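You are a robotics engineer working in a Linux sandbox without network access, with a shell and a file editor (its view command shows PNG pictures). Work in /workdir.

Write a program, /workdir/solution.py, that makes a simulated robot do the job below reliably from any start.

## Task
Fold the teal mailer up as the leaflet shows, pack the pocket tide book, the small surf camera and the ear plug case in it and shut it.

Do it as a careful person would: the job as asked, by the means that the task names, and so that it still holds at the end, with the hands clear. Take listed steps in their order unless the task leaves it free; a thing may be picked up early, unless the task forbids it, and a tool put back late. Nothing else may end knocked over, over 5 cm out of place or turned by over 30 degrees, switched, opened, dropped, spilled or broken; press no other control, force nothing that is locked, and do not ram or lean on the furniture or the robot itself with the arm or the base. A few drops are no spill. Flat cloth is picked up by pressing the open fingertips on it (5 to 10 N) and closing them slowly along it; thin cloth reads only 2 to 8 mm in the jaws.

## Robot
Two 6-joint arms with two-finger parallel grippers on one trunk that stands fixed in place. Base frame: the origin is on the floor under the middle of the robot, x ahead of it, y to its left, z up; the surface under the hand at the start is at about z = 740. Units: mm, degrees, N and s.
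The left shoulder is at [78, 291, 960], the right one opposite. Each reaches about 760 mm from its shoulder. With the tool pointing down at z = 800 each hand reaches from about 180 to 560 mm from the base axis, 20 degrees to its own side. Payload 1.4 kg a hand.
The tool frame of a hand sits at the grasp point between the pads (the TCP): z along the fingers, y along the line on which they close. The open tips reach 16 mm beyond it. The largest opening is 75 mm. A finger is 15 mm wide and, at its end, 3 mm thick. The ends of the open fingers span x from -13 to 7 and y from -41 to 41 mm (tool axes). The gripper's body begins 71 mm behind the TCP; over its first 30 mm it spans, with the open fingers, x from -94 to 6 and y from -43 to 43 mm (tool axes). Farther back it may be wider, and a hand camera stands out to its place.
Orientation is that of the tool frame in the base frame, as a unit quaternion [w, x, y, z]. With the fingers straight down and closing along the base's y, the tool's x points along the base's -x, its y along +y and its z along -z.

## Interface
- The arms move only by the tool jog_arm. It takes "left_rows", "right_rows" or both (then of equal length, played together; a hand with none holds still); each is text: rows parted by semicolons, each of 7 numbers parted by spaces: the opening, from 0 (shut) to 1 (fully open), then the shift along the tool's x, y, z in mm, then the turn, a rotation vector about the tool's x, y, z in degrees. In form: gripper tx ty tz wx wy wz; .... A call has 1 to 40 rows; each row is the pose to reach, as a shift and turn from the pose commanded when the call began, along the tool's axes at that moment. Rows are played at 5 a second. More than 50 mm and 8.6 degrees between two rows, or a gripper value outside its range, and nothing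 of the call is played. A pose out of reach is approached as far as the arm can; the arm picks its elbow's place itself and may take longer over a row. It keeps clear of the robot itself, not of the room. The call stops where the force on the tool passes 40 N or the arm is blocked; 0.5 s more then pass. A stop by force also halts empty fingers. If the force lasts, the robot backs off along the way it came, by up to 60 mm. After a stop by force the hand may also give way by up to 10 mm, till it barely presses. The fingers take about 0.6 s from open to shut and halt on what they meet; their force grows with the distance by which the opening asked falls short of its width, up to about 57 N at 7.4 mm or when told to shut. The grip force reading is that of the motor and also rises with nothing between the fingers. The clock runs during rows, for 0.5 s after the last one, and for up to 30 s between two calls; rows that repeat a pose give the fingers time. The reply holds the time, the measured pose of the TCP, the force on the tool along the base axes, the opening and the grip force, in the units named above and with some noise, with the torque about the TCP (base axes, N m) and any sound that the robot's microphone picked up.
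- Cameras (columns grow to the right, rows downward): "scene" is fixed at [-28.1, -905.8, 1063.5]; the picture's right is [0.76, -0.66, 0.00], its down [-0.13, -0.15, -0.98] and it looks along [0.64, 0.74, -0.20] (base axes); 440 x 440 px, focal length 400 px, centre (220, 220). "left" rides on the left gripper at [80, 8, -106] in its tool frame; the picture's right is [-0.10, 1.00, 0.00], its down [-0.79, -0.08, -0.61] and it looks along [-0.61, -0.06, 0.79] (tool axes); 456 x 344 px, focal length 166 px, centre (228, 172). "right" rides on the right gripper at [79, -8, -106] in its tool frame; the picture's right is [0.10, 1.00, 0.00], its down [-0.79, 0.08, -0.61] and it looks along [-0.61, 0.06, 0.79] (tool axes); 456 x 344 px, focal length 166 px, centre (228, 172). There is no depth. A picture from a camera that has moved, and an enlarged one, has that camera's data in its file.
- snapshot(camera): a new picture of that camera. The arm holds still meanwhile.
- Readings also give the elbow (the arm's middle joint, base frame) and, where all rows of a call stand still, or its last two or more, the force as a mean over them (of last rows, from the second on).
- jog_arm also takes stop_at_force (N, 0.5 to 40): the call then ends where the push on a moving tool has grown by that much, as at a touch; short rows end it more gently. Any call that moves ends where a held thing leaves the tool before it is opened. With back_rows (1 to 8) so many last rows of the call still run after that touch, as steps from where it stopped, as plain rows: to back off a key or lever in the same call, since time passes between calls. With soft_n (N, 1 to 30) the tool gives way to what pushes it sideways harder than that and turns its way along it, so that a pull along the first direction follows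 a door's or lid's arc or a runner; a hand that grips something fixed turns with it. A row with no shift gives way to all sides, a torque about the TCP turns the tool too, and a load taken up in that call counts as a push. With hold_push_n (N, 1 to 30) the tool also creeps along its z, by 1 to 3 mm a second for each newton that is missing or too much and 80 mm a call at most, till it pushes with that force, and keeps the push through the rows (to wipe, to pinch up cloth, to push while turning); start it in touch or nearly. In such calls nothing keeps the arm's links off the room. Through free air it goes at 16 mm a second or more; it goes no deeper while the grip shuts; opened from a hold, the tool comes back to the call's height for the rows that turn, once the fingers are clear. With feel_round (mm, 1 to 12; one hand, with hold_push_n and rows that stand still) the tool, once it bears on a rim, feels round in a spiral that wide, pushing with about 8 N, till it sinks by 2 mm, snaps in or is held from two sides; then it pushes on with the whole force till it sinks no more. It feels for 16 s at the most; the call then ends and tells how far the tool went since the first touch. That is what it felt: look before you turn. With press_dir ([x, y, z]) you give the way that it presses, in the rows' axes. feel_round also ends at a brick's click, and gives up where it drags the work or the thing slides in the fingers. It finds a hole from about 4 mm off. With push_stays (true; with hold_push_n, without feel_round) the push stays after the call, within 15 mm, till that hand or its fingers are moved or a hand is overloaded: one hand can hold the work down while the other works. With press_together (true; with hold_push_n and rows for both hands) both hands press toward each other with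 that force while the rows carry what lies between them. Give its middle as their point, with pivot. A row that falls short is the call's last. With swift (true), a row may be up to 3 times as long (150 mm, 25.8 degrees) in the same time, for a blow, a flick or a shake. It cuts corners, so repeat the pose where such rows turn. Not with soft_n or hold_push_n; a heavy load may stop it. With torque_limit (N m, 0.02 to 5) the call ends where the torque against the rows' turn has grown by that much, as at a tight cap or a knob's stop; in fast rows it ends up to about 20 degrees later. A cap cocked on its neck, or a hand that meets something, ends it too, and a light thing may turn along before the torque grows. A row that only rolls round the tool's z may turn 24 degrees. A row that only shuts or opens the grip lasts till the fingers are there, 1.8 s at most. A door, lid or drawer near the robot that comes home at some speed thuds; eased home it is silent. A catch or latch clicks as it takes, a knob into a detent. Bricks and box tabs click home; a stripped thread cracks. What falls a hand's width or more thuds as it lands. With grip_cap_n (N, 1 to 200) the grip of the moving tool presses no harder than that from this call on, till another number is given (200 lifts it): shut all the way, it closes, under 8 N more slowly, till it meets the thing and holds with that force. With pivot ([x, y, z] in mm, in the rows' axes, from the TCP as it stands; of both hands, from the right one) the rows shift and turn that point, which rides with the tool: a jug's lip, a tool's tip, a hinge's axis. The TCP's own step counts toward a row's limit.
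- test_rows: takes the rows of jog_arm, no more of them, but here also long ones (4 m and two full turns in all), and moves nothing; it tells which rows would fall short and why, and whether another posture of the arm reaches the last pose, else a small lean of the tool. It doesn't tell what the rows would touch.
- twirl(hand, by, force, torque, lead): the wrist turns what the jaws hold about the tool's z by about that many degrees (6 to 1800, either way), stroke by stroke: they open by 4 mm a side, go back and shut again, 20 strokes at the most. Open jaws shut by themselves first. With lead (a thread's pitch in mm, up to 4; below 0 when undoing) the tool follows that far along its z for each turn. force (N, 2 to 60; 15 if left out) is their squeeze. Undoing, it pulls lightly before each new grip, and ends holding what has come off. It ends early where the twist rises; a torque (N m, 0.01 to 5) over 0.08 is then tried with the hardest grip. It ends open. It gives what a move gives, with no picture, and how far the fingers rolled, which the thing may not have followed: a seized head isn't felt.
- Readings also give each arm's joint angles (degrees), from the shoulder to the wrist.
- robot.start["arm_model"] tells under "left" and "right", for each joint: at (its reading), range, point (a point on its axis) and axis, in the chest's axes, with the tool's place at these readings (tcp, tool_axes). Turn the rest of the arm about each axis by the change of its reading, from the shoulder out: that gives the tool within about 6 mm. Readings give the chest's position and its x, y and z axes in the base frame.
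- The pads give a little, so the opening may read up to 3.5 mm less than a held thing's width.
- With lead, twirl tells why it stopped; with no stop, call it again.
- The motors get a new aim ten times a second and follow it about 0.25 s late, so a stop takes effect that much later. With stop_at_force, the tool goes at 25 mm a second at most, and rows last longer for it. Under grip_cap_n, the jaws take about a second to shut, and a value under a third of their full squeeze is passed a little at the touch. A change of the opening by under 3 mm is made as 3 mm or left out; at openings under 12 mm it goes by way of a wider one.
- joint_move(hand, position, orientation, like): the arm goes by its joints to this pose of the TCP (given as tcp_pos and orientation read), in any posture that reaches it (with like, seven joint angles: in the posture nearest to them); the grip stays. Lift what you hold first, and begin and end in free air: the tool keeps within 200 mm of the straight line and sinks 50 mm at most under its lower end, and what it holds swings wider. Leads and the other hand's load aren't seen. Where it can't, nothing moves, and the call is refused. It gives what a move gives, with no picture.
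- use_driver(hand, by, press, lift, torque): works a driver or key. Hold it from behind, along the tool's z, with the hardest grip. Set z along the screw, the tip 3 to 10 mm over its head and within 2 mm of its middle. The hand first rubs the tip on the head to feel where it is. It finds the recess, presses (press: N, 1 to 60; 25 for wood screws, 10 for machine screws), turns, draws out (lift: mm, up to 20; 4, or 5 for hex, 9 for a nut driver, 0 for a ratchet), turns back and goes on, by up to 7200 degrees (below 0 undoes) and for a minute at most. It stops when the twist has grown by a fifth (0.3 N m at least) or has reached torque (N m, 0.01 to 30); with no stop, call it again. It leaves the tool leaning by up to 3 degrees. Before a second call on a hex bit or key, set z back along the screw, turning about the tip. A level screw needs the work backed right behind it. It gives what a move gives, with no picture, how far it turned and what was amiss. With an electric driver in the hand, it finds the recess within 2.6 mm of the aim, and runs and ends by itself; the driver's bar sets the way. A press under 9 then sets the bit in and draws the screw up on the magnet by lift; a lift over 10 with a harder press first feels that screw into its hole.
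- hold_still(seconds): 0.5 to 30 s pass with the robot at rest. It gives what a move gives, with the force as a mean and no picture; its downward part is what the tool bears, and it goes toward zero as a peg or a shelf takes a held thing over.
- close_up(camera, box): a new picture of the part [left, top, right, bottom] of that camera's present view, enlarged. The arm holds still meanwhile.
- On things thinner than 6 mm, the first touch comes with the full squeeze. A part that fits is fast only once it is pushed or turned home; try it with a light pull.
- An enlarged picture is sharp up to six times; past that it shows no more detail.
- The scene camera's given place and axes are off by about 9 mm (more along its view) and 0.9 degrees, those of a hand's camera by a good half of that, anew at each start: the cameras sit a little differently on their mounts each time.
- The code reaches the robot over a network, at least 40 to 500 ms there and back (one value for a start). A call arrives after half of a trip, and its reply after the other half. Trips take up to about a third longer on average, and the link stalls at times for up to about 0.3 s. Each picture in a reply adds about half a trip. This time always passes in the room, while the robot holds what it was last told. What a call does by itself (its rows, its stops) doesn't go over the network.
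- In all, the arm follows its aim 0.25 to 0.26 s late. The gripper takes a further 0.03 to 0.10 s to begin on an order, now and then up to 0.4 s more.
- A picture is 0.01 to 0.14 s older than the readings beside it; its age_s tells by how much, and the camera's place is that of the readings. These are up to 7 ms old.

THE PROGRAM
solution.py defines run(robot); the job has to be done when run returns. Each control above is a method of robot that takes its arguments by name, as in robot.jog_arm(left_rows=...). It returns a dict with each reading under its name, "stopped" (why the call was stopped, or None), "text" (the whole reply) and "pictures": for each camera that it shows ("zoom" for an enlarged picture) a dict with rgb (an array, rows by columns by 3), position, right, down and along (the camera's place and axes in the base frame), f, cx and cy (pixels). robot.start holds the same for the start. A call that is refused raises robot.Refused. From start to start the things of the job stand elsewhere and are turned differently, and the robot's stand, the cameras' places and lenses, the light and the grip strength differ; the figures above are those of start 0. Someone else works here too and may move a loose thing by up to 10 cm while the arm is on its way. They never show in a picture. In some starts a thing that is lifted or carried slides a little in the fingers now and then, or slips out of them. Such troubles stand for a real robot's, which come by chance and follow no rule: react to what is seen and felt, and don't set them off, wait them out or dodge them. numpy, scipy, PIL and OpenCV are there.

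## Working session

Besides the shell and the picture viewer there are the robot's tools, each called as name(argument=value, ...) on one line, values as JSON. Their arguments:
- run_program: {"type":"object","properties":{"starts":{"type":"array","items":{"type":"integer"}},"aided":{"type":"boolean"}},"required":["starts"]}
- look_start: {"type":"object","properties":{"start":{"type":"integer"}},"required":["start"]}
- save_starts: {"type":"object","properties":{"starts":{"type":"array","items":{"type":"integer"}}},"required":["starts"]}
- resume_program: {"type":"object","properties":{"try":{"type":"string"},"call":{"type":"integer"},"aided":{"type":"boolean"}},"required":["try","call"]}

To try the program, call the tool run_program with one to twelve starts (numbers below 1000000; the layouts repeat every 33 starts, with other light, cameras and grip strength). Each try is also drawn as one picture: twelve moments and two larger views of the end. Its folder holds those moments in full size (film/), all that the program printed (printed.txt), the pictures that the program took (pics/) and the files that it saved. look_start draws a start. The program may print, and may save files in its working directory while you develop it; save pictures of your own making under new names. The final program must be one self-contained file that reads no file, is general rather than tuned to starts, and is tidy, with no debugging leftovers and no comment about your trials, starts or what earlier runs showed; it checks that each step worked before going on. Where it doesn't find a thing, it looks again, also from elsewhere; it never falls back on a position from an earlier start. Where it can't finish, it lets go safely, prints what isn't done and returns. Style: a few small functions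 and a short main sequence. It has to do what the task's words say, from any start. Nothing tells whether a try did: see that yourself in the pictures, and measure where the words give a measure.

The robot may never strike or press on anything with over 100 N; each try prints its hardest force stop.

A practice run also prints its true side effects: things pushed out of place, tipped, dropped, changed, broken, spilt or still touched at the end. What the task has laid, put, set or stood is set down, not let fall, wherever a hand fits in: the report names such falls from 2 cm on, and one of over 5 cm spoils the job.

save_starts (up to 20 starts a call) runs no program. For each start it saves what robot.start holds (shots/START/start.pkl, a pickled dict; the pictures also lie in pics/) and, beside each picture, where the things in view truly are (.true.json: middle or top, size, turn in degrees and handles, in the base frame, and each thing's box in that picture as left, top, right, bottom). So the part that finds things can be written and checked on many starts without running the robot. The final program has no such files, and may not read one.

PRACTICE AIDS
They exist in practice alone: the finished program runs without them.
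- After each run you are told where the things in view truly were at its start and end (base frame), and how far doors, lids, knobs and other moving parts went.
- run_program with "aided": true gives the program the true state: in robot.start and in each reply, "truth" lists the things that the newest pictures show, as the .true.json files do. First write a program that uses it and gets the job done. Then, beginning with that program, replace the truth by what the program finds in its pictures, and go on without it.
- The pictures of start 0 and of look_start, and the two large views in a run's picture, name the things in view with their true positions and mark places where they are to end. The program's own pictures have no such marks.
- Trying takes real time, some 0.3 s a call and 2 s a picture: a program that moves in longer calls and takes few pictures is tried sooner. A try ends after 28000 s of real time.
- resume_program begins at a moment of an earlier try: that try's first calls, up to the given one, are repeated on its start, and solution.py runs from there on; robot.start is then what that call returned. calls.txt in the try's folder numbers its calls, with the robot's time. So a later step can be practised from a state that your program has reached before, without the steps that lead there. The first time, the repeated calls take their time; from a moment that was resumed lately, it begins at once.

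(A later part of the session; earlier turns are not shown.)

run_program(starts=[0])

```text
start 0: the program ran to its end; ended at 2 s after 7 calls; force stops 0; side effects: none; picture: runs/003_start0/film.png
truly, at the start (base frame, mm): teal mailer middle [510.0, -36.0, 741.0], turned 142.0 degrees; pocket tide book middle [487.0, 432.0, 748.0], turned -22.0 degrees; teal mailer inside top [507.0, -39.0, 743.0], turned 142.0 degrees; small surf camera middle [601.0, -334.0, 752.0], turned -12.0 degrees; ear plug case middle [439.0, 225.0, 749.0], turned 54.0 degrees; teal mailer right lid wing middle [324.0, -106.0, 741.0], turned to 0.0 degrees (shut 90.0, open 0.0); teal mailer right back ear middle [370.0, -34.0, 741.0], turned to 0.0 degrees (shut 90.0, open 0.0); teal mailer lid middle [405.0, -169.0, 741.0], turned to -0.0 degrees (shut 90.0, open 0.0); teal mailer back wall middle [457.0, -103.0, 741.0], turned to -0.0 degrees (shut 90.0, open 0.0); teal mailer tuck flap middle [356.0, -233.0, 741.0], turned to -0.0 degrees (shut 90.0, open 0.0); teal mailer right outer wall middle [413.0, 40.0, 741.0], turned to -0.0 degrees (shut 90.0, open 0.0); teal mailer right wall top middle [386.0, 61.0, 741.0], turned to -0.0 degrees (shut 90.0, open 0.0); teal mailer right inner wall middle [359.0, 82.0, 741.0], turned to 0.0 degrees (shut 90.0, open 0.0); teal mailer left lid wing middle [486.0, -233.0, 741.0], turned to 0.0 degrees (shut 90.0, open 0.0); teal mailer left back ear middle [546.0, -171.0, 741.0], turned to 0.0 degrees (shut 90.0, open 0.0); teal mailer right front ear middle [474.0, 99.0, 741.0], turned to -0.0 degrees (shut 90.0, open 0.0)
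truly, at the end (base frame, mm): teal mailer middle [510.0, -36.0, 741.0], turned 142.0 degrees; pocket tide book middle [487.0, 432.0, 748.0], turned -22.0 degrees; teal mailer inside top [507.0, -39.0, 743.0], turned 142.0 degrees; small surf camera middle [601.0, -334.0, 752.0], turned -12.0 degrees; ear plug case middle [439.0, 225.0, 749.0], turned 54.0 degrees; teal mailer right lid wing middle [324.0, -106.0, 741.0], turned to 0.0 degrees (shut 90.0, open 0.0); teal mailer right back ear middle [370.0, -34.0, 741.0], turned to 0.0 degrees (shut 90.0, open 0.0); teal mailer lid middle [405.0, -169.0, 741.0], turned to -0.0 degrees (shut 90.0, open 0.0); teal mailer back wall middle [457.0, -103.0, 741.0], turned to -0.0 degrees (shut 90.0, open 0.0); teal mailer tuck flap middle [356.0, -233.0, 741.0], turned to -0.0 degrees (shut 90.0, open 0.0); teal mailer right outer wall middle [413.0, 40.0, 741.0], turned to -0.0 degrees (shut 90.0, open 0.0); teal mailer right wall top middle [386.0, 61.0, 741.0], turned to -0.0 degrees (shut 90.0, open 0.0); teal mailer right inner wall middle [359.0, 82.0, 741.0], turned to 0.0 degrees (shut 90.0, open 0.0); teal mailer left lid wing middle [486.0, -233.0, 741.0], turned to 0.0 degrees (shut 90.0, open 0.0); teal mailer left back ear middle [546.0, -171.0, 741.0], turned to 0.0 degrees (shut 90.0, open 0.0); teal mailer right front ear middle [474.0, 99.0, 741.0], turned to -0.0 degrees (shut 90.0, open 0.0)
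truly, parts that move: teal mailer right lid wing turns from 90 (shut) to 0 (open) degrees: 0 at the start, 0 to 0 on the way, 0 at the end; teal mailer right back ear turns from 90 (shut) to 0 (open) degrees: 0 at the start, 0 to 0 on the way, 0 at the end; teal mailer lid turns from 90 (shut) to 0 (open) degrees: -0 at the start, -0 to -0 on the way, -0 at the end; teal mailer back wall turns from 90 (shut) to 0 (open) degrees: -0 at the start, -0 to -0 on the way, -0 at the end; teal mailer tuck flap turns from 90 (shut) to 0 (open) degrees: -0 at the start, -0 to -0 on the way, -0 at the end; teal mailer right outer wall turns from 90 (shut) to 0 (open) degrees: -0 at the start, -0 to -0 on the way, -0 at the end; teal mailer right wall top turns from 90 (shut) to 0 (open) degrees: -0 at the start, -0 to -0 on the way, -0 at the end; teal mailer right inner wall turns from 90 (shut) to 0 (open) degrees: 0 at the start, 0 to 0 on the way, 0 at the end
5.50 times; it has an f, cx and cy of its own
{'position': array([ -28.1, -905.8, 1063.5]), 'right': array([ 0.7554, -0.6552,  0.    ]), 'down': array([-0.1284, -0.1481, -0.9806]), 'along': array([ 0.6425,  0.7408, -0.196 ]), 'f': 2200.3, 'cx': -440.0, 'cy': 330.0, 'age_s': 0.02, 'rgb': (440, 440, 3)}
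5.50 times; it has an f, cx and cy of its own
{'position': array([ -28.1, -905.8, 1063.5]), 'right': array([ 0.7554, -0.6552,  0.    ]), 'down': array([-0.1284, -0.1481, -0.9806]), 'along': array([ 0.6425,  0.7408, -0.196 ]), 'f': 2200.3, 'cx': -770.0, 'cy': 302.5, 'age_s': 0.031, 'rgb': (440, 440, 3)}
5.50 times; it has an f, cx and cy of its own
{'position': array([ -28.1, -905.8, 1063.5]), 'right': array([ 0.7554, -0.6552,  0.    ]), 'down': array([-0.1284, -0.1481, -0.9806]), 'along': array([ 0.6425,  0.7408, -0.196 ]), 'f': 2200.3, 'cx': -330.0, 'cy': 82.5, 'age_s': 0.032, 'rgb': (440, 440, 3)}
4.89 times; it has an f, cx and cy of its own
{'position': array([ -28.1, -905.8, 1063.5]), 'right': array([ 0.7554, -0.6552,  0.    ]), 'down': array([-0.1284, -0.1481, -0.9806]), 'along': array([ 0.6425,  0.7408, -0.196 ]), 'f': 1955.9, 'cx': -611.1, 'cy': 24.4, 'age_s': 0.023, 'rgb': (440, 440, 3)}
2.59 times; it has an f, cx and cy of its own
{'position': array([ -28.1, -905.8, 1063.5]), 'right': array([ 0.7554, -0.6552,  0.    ]), 'down': array([-0.1284, -0.1481, -0.9806]), 'along': array([ 0.6425,  0.7408, -0.196 ]), 'f': 1035.5, 'cx': -129.4, 'cy': 155.3, 'age_s': 0.024, 'rgb': (440, 440, 3)}
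14.67 times; it has an f, cx and cy of its own
{'position': array([ -28.1, -905.8, 1063.5]), 'right': array([ 0.7554, -0.6552,  0.    ]), 'down': array([-0.1284, -0.1481, -0.9806]), 'along': array([ 0.6425,  0.7408, -0.196 ]), 'f': 5867.6, 'cx': -1686.7, 'cy': 704.0, 'age_s': 0.025, 'rgb': (440, 440, 3)}
2.75 times; it has an f, cx and cy of its own
{'position': array([ -28.1, -905.8, 1063.5]), 'right': array([ 0.7554, -0.6552,  0.    ]), 'down': array([-0.1284, -0.1481, -0.9806]), 'along': array([ 0.6425,  0.7408, -0.196 ]), 'f': 1100.2, 'cx': 605.0, 'cy': 357.5, 'age_s': 0.036, 'rgb': (440, 440, 3)}
['Refused', 'start']
```

View /workdir/v/a.png

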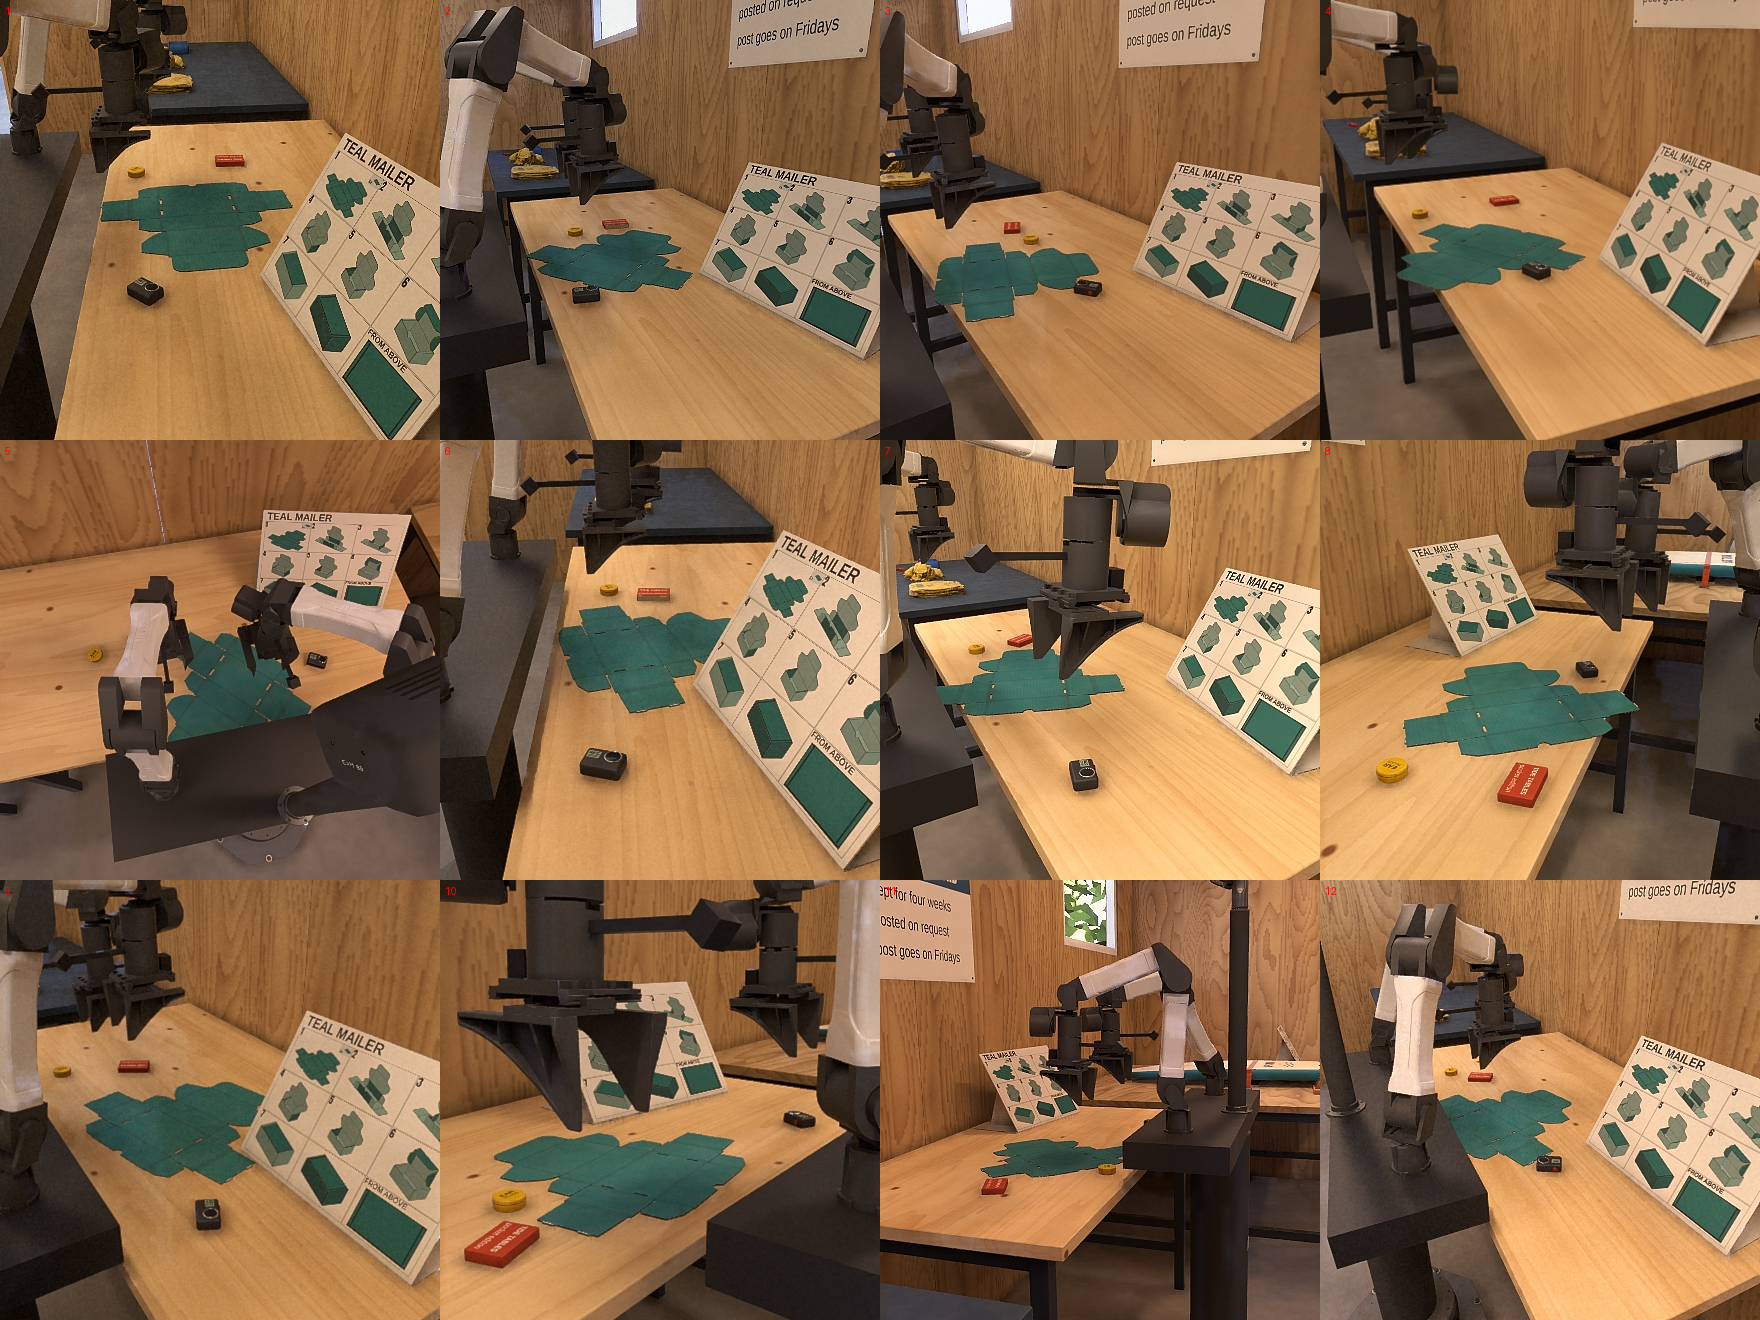

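```bash
cd /workdir; ls -R runs/003_start0 | head -40; cat runs/003_start0/calls.txt; python3 - <<'E'
from PIL import Image
import glob
f=sorted(glob.glob('runs/003_start0/pics/*zoom*.png'))
print(f)
W=Image.new('RGB',(1760,1760))
for k,i in enumerate([0,1,2,3]):
    W.paste(Image.open(f[i]).resize((880,880),Image.LANCZOS),((k%2)*880,(k//2)*880))
W.save('v/a.png')
W=Image.new('RGB',(1760,880))
for k,i in enumerate([5,6]):
    W.paste(Image.open(f[i]).resize((880,880),Image.LANCZOS),((k%2)*880,(k//2)*880))
W.save('v/b.png')
E
```

```text
runs/003_start0:
calls.txt
film
film.png
pics
printed.txt
solution.py

runs/003_start0/film:
00_0s.png
01_0s.png
02_0s.png
03_0s.png
04_0s.png
05_0s.png
06_2s.png
07_2s.png
08_2s.png
09_2s.png
10_2s.png
11_2s.png

runs/003_start0/pics:
000_left.json
000_left.png
000_right.json
000_right.png
000_scene.json
000_scene.png
001_zoom.json
001_zoom.png
002_zoom.json
002_zoom.png
003_zoom.json
003_zoom.png
004_zoom.json
004_zoom.png
005_zoom.json
005_zoom.png
006_zoom.json
1 0.1 s close_up
2 0.4 s close_up
3 0.7 s close_up
4 1.0 s close_up
5 1.3 s close_up
6 1.6 s close_up
7 1.9 s close_up
['runs/003_start0/pics/001_zoom.png', 'runs/003_start0/pics/002_zoom.png', 'runs/003_start0/pics/003_zoom.png', 'runs/003_start0/pics/004_zoom.png', 'runs/003_start0/pics/005_zoom.png', 'runs/003_start0/pics/006_zoom.png', 'runs/003_start0/pics/007_zoom.png']
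```

View /workdir/v/a.png

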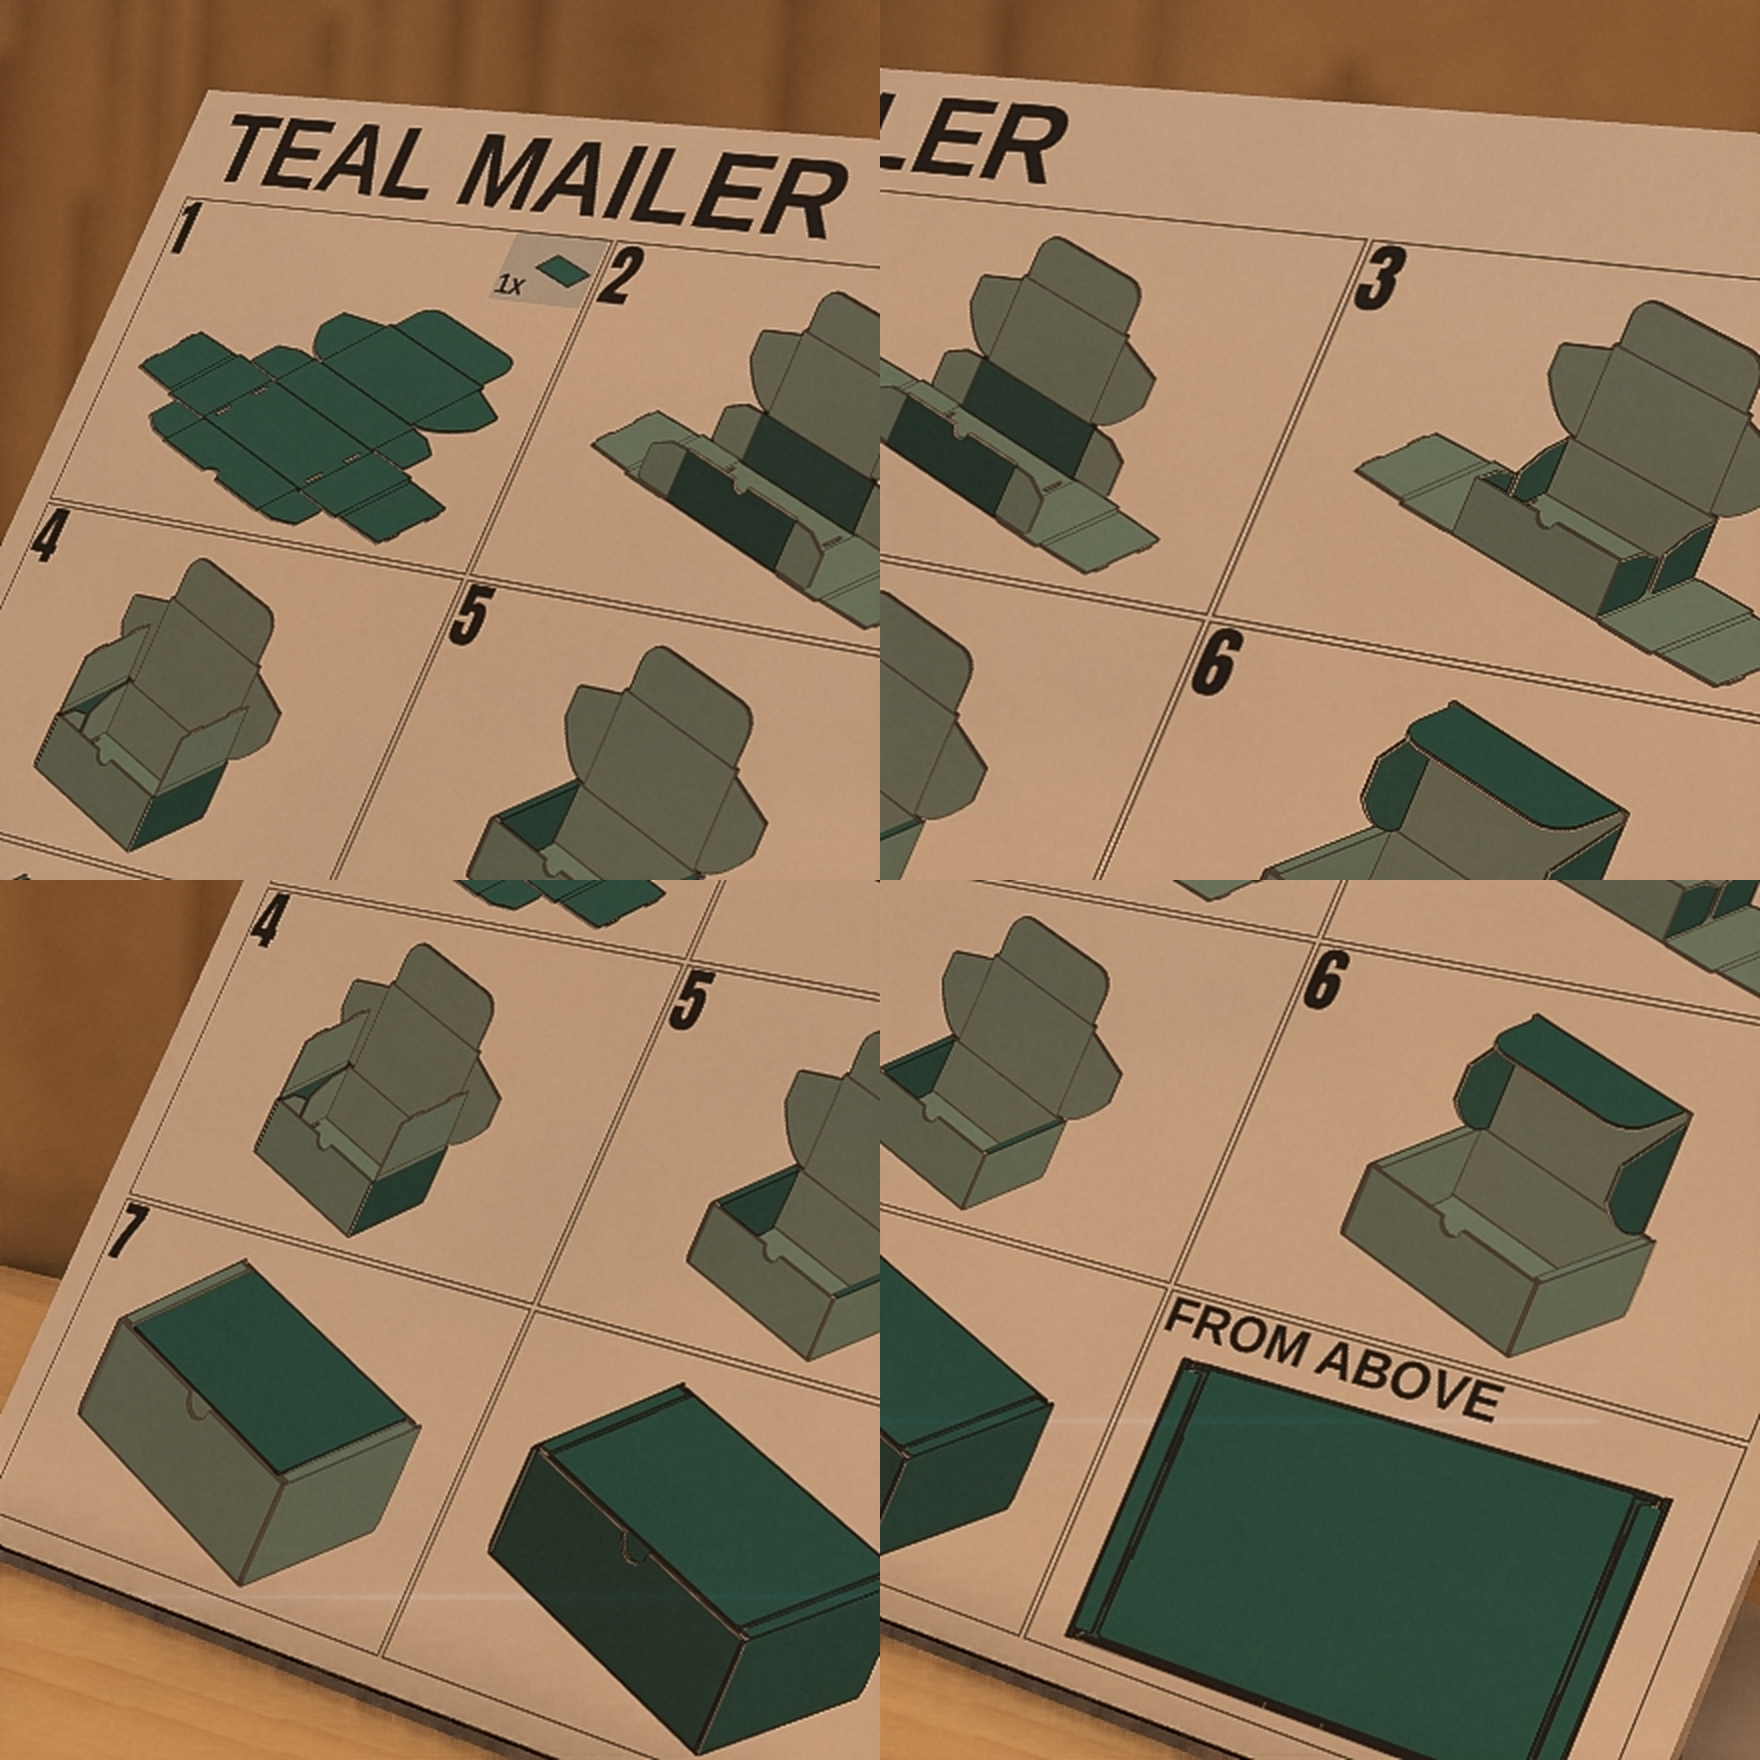

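View /workdir/v/b.png

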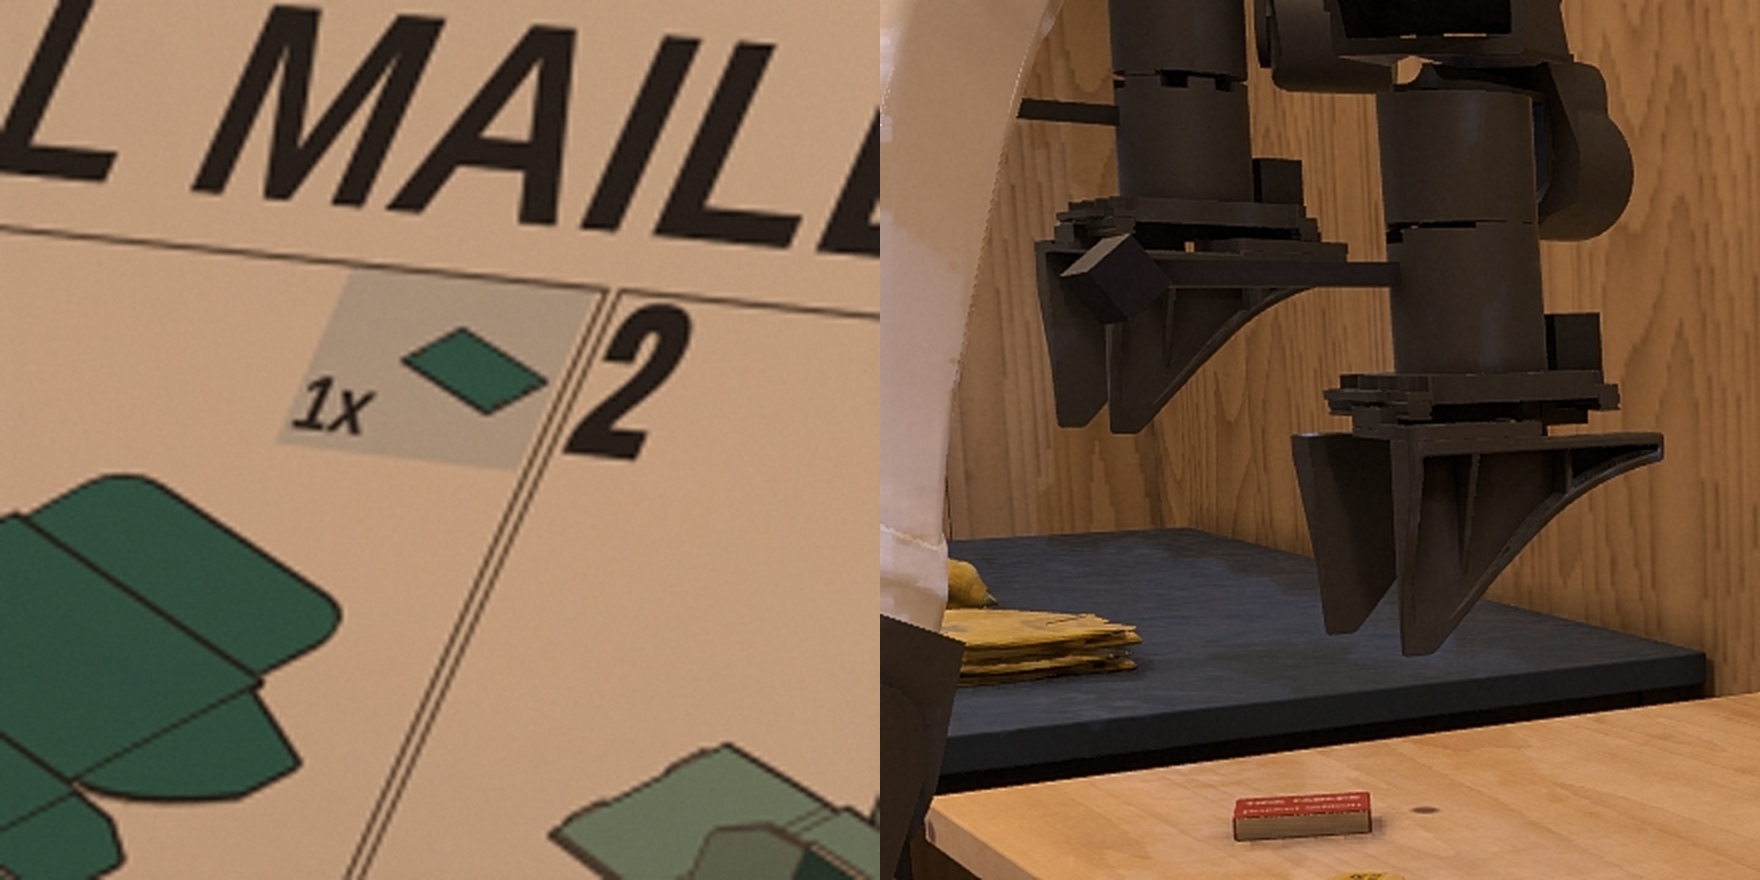

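```bash
cd /workdir; python3 - <<'E'
import json, numpy as np, collections
D=collections.defaultdict(lambda: collections.defaultdict(list))
for s in range(33):
    T={}
    for c in ['scene','left','right']:
        for t in json.load(open(f'shots/{s}/pics/000_{c}.true.json'))['things']: T[t['name']]=t
    m=T['teal mailer']; a=np.radians(m['yaw']); R=np.array([[np.cos(a),-np.sin(a),0],[np.sin(a),np.cos(a),0],[0,0,1]]); c=np.array(m['centre'])
    for n,t in T.items():
        if not n.startswith('teal mailer '): continue
        for k in ['centre','pivot','top']:
            if k in t: D[n][k].append((np.array(t[k])-c)@R)
        if 'handles' in t: D[n]['h'].append((np.array(t['handles'][0])-c)@R)
        if 'axis' in t: D[n]['axis'].append(np.array(t['axis'])@R)
        if 'shut_open' in t: D[n]['so'].append(t['shut_open'])
for n in sorted(D):
    print(n[12:],{k:np.round(np.mean(v,0),1).tolist() for k,v in D[n].items()},len(list(D[n].values())[0]))
E
python3 - <<'E'
import pickle,numpy as np
for s in range(33):
    d=pickle.load(open(f'/workdir/shots/{s}/start.pkl','rb'))
    p=d['pictures']
    print(s,d['left_tcp_pos'],d['right_tcp_pos'],d['chest position'],'scene',p['scene']['position'],p['scene']['f'],p['scene']['rgb'].shape,p['left']['f'],p['right']['f'],p['left']['rgb'].shape)
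E
```

```text
back wall {'centre': [-0.0, 85.6, 0.0], 'pivot': [0.0, 53.9, 0.0], 'axis': [1.0, 0.0, 0.0], 'so': [90.0, 0.0]} 30
front wall {'centre': [0.1, -85.4, 0.0], 'pivot': [0.1, -54.1, 0.0], 'axis': [-1.0, -0.0, 0.0], 'so': [90.0, 0.0]} 26
inside {'top': [-0.1, 4.0, 2.0]} 33
left back ear {'centre': [-111.1, 84.3, 0.0], 'pivot': [-87.5, 86.4, 0.0], 'h': [-129.3, 80.5, 0.0], 'axis': [0.0, 1.0, 0.0], 'so': [90.0, 0.0]} 18
left front ear {'centre': [-111.2, -84.4, 0.0], 'pivot': [-87.3, -86.4, 0.0], 'h': [-129.5, -80.3, 0.0], 'axis': [-0.0, 1.0, 0.0], 'so': [90.0, 0.0]} 24
left inner wall {'centre': [-191.6, -0.0, 0.0], 'pivot': [-160.6, -0.0, 0.0], 'h': [-214.9, 0.1, 0.0], 'axis': [0.0, 1.0, 0.0], 'so': [90.0, 0.0]} 19
left lid wing {'centre': [-102.9, 169.6, 0.0], 'pivot': [-79.7, 167.8, 0.0], 'h': [-125.7, 180.2, 0.0], 'axis': [-0.0, 1.0, 0.0], 'so': [90.0, 0.0]} 18
left outer wall {'centre': [-122.6, 0.0, 0.0], 'pivot': [-90.8, 0.0, 0.0], 'axis': [0.0, 1.0, 0.0], 'so': [90.0, 0.0]} 25
left wall top {'centre': [-157.4, 0.0, 0.0], 'pivot': [-153.8, 0.0, 0.0], 'axis': [0.0, 1.0, 0.0], 'so': [90.0, 0.0]} 22
lid {'centre': [-0.1, 169.5, 0.0], 'pivot': [-0.2, 117.0, 0.0], 'axis': [1.0, 0.0, 0.0], 'so': [90.0, 0.0]} 19
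right back ear {'centre': [111.2, 84.2, 0.0], 'pivot': [87.3, 86.3, 0.0], 'h': [129.3, 80.2, 0.0], 'axis': [0.0, -1.0, 0.0], 'so': [90.0, 0.0]} 26
right front ear {'centre': [111.3, -84.1, 0.0], 'pivot': [87.4, -86.2, 0.0], 'h': [129.5, -80.3, 0.0], 'axis': [0.0, -1.0, 0.0], 'so': [90.0, 0.0]} 24
right inner wall {'centre': [191.5, -0.1, 0.0], 'pivot': [160.5, -0.0, 0.0], 'h': [214.8, -0.1, 0.0], 'axis': [0.0, -1.0, 0.0], 'so': [90.0, 0.0]} 20
right lid wing {'centre': [102.6, 169.7, 0.0], 'pivot': [79.5, 167.8, 0.0], 'h': [125.3, 180.1, 0.0], 'axis': [0.0, -1.0, 0.0], 'so': [90.0, 0.0]} 20
right outer wall {'centre': [122.5, 0.0, 0.0], 'pivot': [90.7, -0.1, 0.0], 'axis': [0.0, -1.0, 0.0], 'so': [90.0, 0.0]} 24
right wall top {'centre': [157.2, -0.1, 0.0], 'pivot': [153.8, -0.1, 0.0], 'axis': [0.0, -1.0, 0.0], 'so': [90.0, 0.0]} 23
tuck flap {'centre': [-0.0, 249.7, 0.0], 'pivot': [-0.1, 221.7, 0.0], 'h': [-0.1, 269.8, 0.0], 'axis': [1.0, 0.0, 0.0], 'so': [90.0, 0.0]} 17
0 [298.7, 147.5, 1022.9] [321.7, -85.9, 953.6] [-0.0, 0.1, 960.0] scene [ -28.1 -905.8 1063.5] 400.1 (440, 440, 3) 165.5 165.5 (344, 456, 3)
1 [310.8, 448.5, 953.3] [272.4, -4.7, 954.2] [-0.1, -0.2, 960.1] scene [ 388.6 -902.4 1296.4] 521.5 (440, 440, 3) 165.5 165.5 (344, 456, 3)
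2 [345.6, 194.2, 952.8] [319.7, -99.4, 953.4] [-0.1, -0.0, 960.1] scene [ 133.7 -979.4 1163.4] 411.6 (440, 440, 3) 165.5 165.5 (344, 456, 3)
3 [277.9, 274.9, 997.4] [274.2, -17.2, 952.0] [0.1, -0.1, 960.0] scene [  83.5 -847.  1203.5] 431.3 (440, 440, 3) 165.5 165.5 (344, 456, 3)
4 [353.2, 176.8, 953.4] [255.4, -95.1, 1009.0] [0.0, -0.1, 959.9] scene [   76.  -1332.5  1273.2] 604.4 (440, 440, 3) 165.5 165.5 (344, 456, 3)
5 [316.8, 238.0, 952.2] [272.4, -5.2, 953.7] [-0.1, -0.0, 959.9] scene [ -39.1  192.5 1794.7] 376.1 (440, 440, 3) 165.5 165.5 (344, 456, 3)
6 [314.0, 239.8, 952.8] [273.3, -31.1, 953.2] [-0.0, -0.1, 960.1] scene [ 312.7 -907.6 1236. ] 523.0 (440, 440, 3) 165.5 165.5 (344, 456, 3)
7 [249.2, 481.6, 1004.7] [271.9, -444.7, 981.5] [-0.0, -0.0, 960.0] scene [  78.7 -915.7 1167.6] 430.8 (440, 440, 3) 165.5 165.5 (344, 456, 3)
8 [282.5, 279.7, 988.0] [265.8, 23.3, 954.4] [0.0, 0.0, 960.0] scene [ 168.6  915.8 1148.5] 458.3 (440, 440, 3) 165.5 165.5 (344, 456, 3)
9 [319.0, 107.7, 953.1] [304.4, -135.2, 1016.1] [0.2, -0.0, 959.9] scene [   8.1 -941.3 1296.8] 519.6 (440, 440, 3) 165.5 165.5 (344, 456, 3)
10 [196.8, 518.7, 979.5] [272.1, 0.2, 953.9] [-0.0, 0.1, 960.0] scene [ -83.6  850.6 1082.7] 604.4 (440, 440, 3) 165.5 165.5 (344, 456, 3)
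11 [270.7, 374.2, 951.4] [273.0, 16.1, 954.6] [0.0, 0.1, 959.9] scene [-224.  1716.9 1172.3] 604.4 (440, 440, 3) 165.5 165.5 (344, 456, 3)
12 [375.5, 264.3, 951.9] [271.1, -44.5, 952.0] [-0.0, 0.1, 959.9] scene [  25.4 -951.5 1281.8] 396.5 (440, 440, 3) 165.5 165.5 (344, 456, 3)
13 [318.0, 99.3, 953.3] [306.3, -131.1, 1005.1] [0.0, -0.1, 960.1] scene [ -26.9 -789.6 1222.7] 358.2 (440, 440, 3) 165.5 165.5 (344, 456, 3)
14 [232.7, 496.1, 1009.3] [324.4, -79.5, 954.1] [-0.0, -0.0, 960.0] scene [ -18.3 -793.  1236.9] 382.6 (440, 440, 3) 165.5 165.5 (344, 456, 3)
15 [308.9, 126.6, 1003.3] [321.2, -101.4, 953.9] [-0.1, -0.1, 959.8] scene [ 222.3 -981.2 1275.9] 413.4 (440, 440, 3) 165.5 165.5 (344, 456, 3)
16 [227.0, 500.8, 986.3] [259.6, -77.6, 980.1] [0.1, -0.1, 959.9] scene [ 213.4 -987.9 1168.3] 406.3 (440, 440, 3) 165.5 165.5 (344, 456, 3)
17 [317.6, 331.3, 1003.1] [273.3, 3.1, 954.6] [0.0, -0.1, 959.9] scene [ 234.6 -953.5 1138.3] 470.7 (440, 440, 3) 165.5 165.5 (344, 456, 3)
18 [286.1, 171.8, 1027.9] [268.9, -39.9, 997.1] [0.0, -0.1, 960.1] scene [ 370.9  872.8 1214.5] 347.9 (440, 440, 3) 165.5 165.5 (344, 456, 3)
19 [319.4, 232.2, 952.0] [324.0, -79.2, 954.1] [0.1, -0.0, 959.8] scene [  24.6 -908.5 1089. ] 439.0 (440, 440, 3) 165.5 165.5 (344, 456, 3)
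20 [280.3, 356.2, 991.3] [271.2, 34.1, 955.1] [-0.1, -0.2, 960.2] scene [ -16.3 -862.4 1090.1] 463.6 (440, 440, 3) 165.5 165.5 (344, 456, 3)
21 [374.7, 228.1, 952.5] [328.1, -74.2, 953.2] [-0.2, -0.0, 960.0] scene [   28.5 -1349.2  1137.2] 566.6 (440, 440, 3) 165.5 165.5 (344, 456, 3)
22 [303.7, 254.8, 998.7] [271.0, -31.3, 979.4] [0.1, -0.1, 960.1] scene [ 252.8 -897.5 1245.3] 370.5 (440, 440, 3) 165.5 165.5 (344, 456, 3)
23 [294.6, 256.6, 1007.1] [271.2, 25.6, 976.9] [0.2, 0.1, 960.0] scene [ 100.6 -821.6 1227.9] 389.0 (440, 440, 3) 165.5 165.5 (344, 456, 3)
24 [355.2, 179.9, 953.6] [358.4, -165.3, 953.5] [0.1, -0.1, 959.9] scene [ -44.3 -958.6 1213.7] 476.5 (440, 440, 3) 165.5 165.5 (344, 456, 3)
25 [273.4, 280.7, 1008.8] [268.8, -44.1, 953.8] [0.0, 0.1, 959.9] scene [-237.3 1529.8 1506.9] 604.4 (440, 440, 3) 165.5 165.5 (344, 456, 3)
26 [288.7, 343.2, 1024.7] [272.9, 17.9, 954.1] [0.0, -0.2, 960.1] scene [ 299.5 -972.1 1211.1] 552.5 (440, 440, 3) 165.5 165.5 (344, 456, 3)
27 [230.6, 605.0, 954.1] [272.8, -37.0, 953.5] [-0.0, -0.2, 960.1] scene [  93.4 -721.1 1217.9] 453.8 (440, 440, 3) 165.5 165.5 (344, 456, 3)
28 [350.7, 188.5, 951.5] [270.9, -48.5, 952.1] [-0.0, 0.2, 960.1] scene [   57.3 -1383.9  1437.4] 578.3 (440, 440, 3) 165.5 165.5 (344, 456, 3)
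29 [276.3, 415.0, 954.6] [272.9, 5.9, 954.9] [-0.0, 0.2, 960.1] scene [ 213.6 1338.4 1204.8] 604.4 (440, 440, 3) 165.5 165.5 (344, 456, 3)
30 [342.8, 300.2, 952.6] [272.0, -22.8, 954.0] [0.1, -0.0, 959.9] scene [  33.4 -764.1 1175.9] 420.7 (440, 440, 3) 165.5 165.5 (344, 456, 3)
31 [309.5, 124.6, 999.0] [301.4, -144.6, 983.0] [0.0, 0.1, 960.0] scene [  201.3 -1079.1  1062.1] 507.5 (440, 440, 3) 165.5 165.5 (344, 456, 3)
32 [336.4, 205.8, 952.5] [282.3, -431.3, 978.5] [-0.0, -0.1, 960.0] scene [ 106.6 1300.4 1309.5] 604.4 (440, 440, 3) 165.5 165.5 (344, 456, 3)
```

```bash
cd /workdir; python3 -c "import mujoco" ; pip list 2>/dev/null; which gcc g++ cc clang
```

```text
which: no gcc in (/usr/local/sbin:/usr/local/bin:/usr/sbin:/usr/bin:/sbin:/bin)
which: no g++ in (/usr/local/sbin:/usr/local/bin:/usr/sbin:/usr/bin:/sbin:/bin)
which: no cc in (/usr/local/sbin:/usr/local/bin:/usr/sbin:/usr/bin:/sbin:/bin)
which: no clang in (/usr/local/sbin:/usr/local/bin:/usr/sbin:/usr/bin:/sbin:/bin)
```

```bash
cd /workdir; python3 -c "
import numpy,scipy,cv2,PIL; print(numpy.__version__,scipy.__version__,cv2.__version__,PIL.__version__)
import importlib.metadata as m
print([d.metadata['Name'] for d in m.distributions()])"; python3 - <<'E'
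# top-down rectified overview of several starts
import pickle,numpy as np,cv2,json
def rect(p,X,Y,z=741):
    P=np.stack([X,Y,np.full_like(X,z)],-1)-p['position']
    d=P@p['along']; u=p['cx']+p['f']*(P@p['right'])/d-.5; v=p['cy']+p['f']*(P@p['down'])/d-.5
    u[d<1]=-1
    return cv2.remap(p['rgb'],u.astype('f4'),v.astype('f4'),cv2.INTER_LINEAR)
tiles=[]
X,Y=np.meshgrid(np.arange(1100,0,-4.),np.arange(850,-850,-4.),indexing='ij')
for s in range(20):
    d=pickle.load(open(f'/workdir/shots/{s}/start.pkl','rb'))
    im=rect(d['pictures']['scene'],X,Y)
    for x in range(0,1100,200): cv2.line(im,(0,int((1100-x)/4)),(424,int((1100-x)/4)),(255,255,255),1)
    cv2.line(im,(212,0),(212,275),(255,255,255),1)
    cv2.putText(im,str(s),(5,20),0,.7,(255,0,0),2)
    tiles.append(im)
W=np.vstack([np.hstack(tiles[i:i+4]) for i in range(0,20,4)])
cv2.imwrite('/workdir/v/a.png',W[...,::-1])
E
```

```text
2.3.5 1.16.1 4.12.0 12.3.0
['opencv-python-headless', 'PyOpenGL', 'scipy', 'pillow', 'fsspec', 'numpy', 'absl-py', 'glfw', 'mujoco', 'etils', 'typing_extensions', 'importlib_resources', 'zipp']
```

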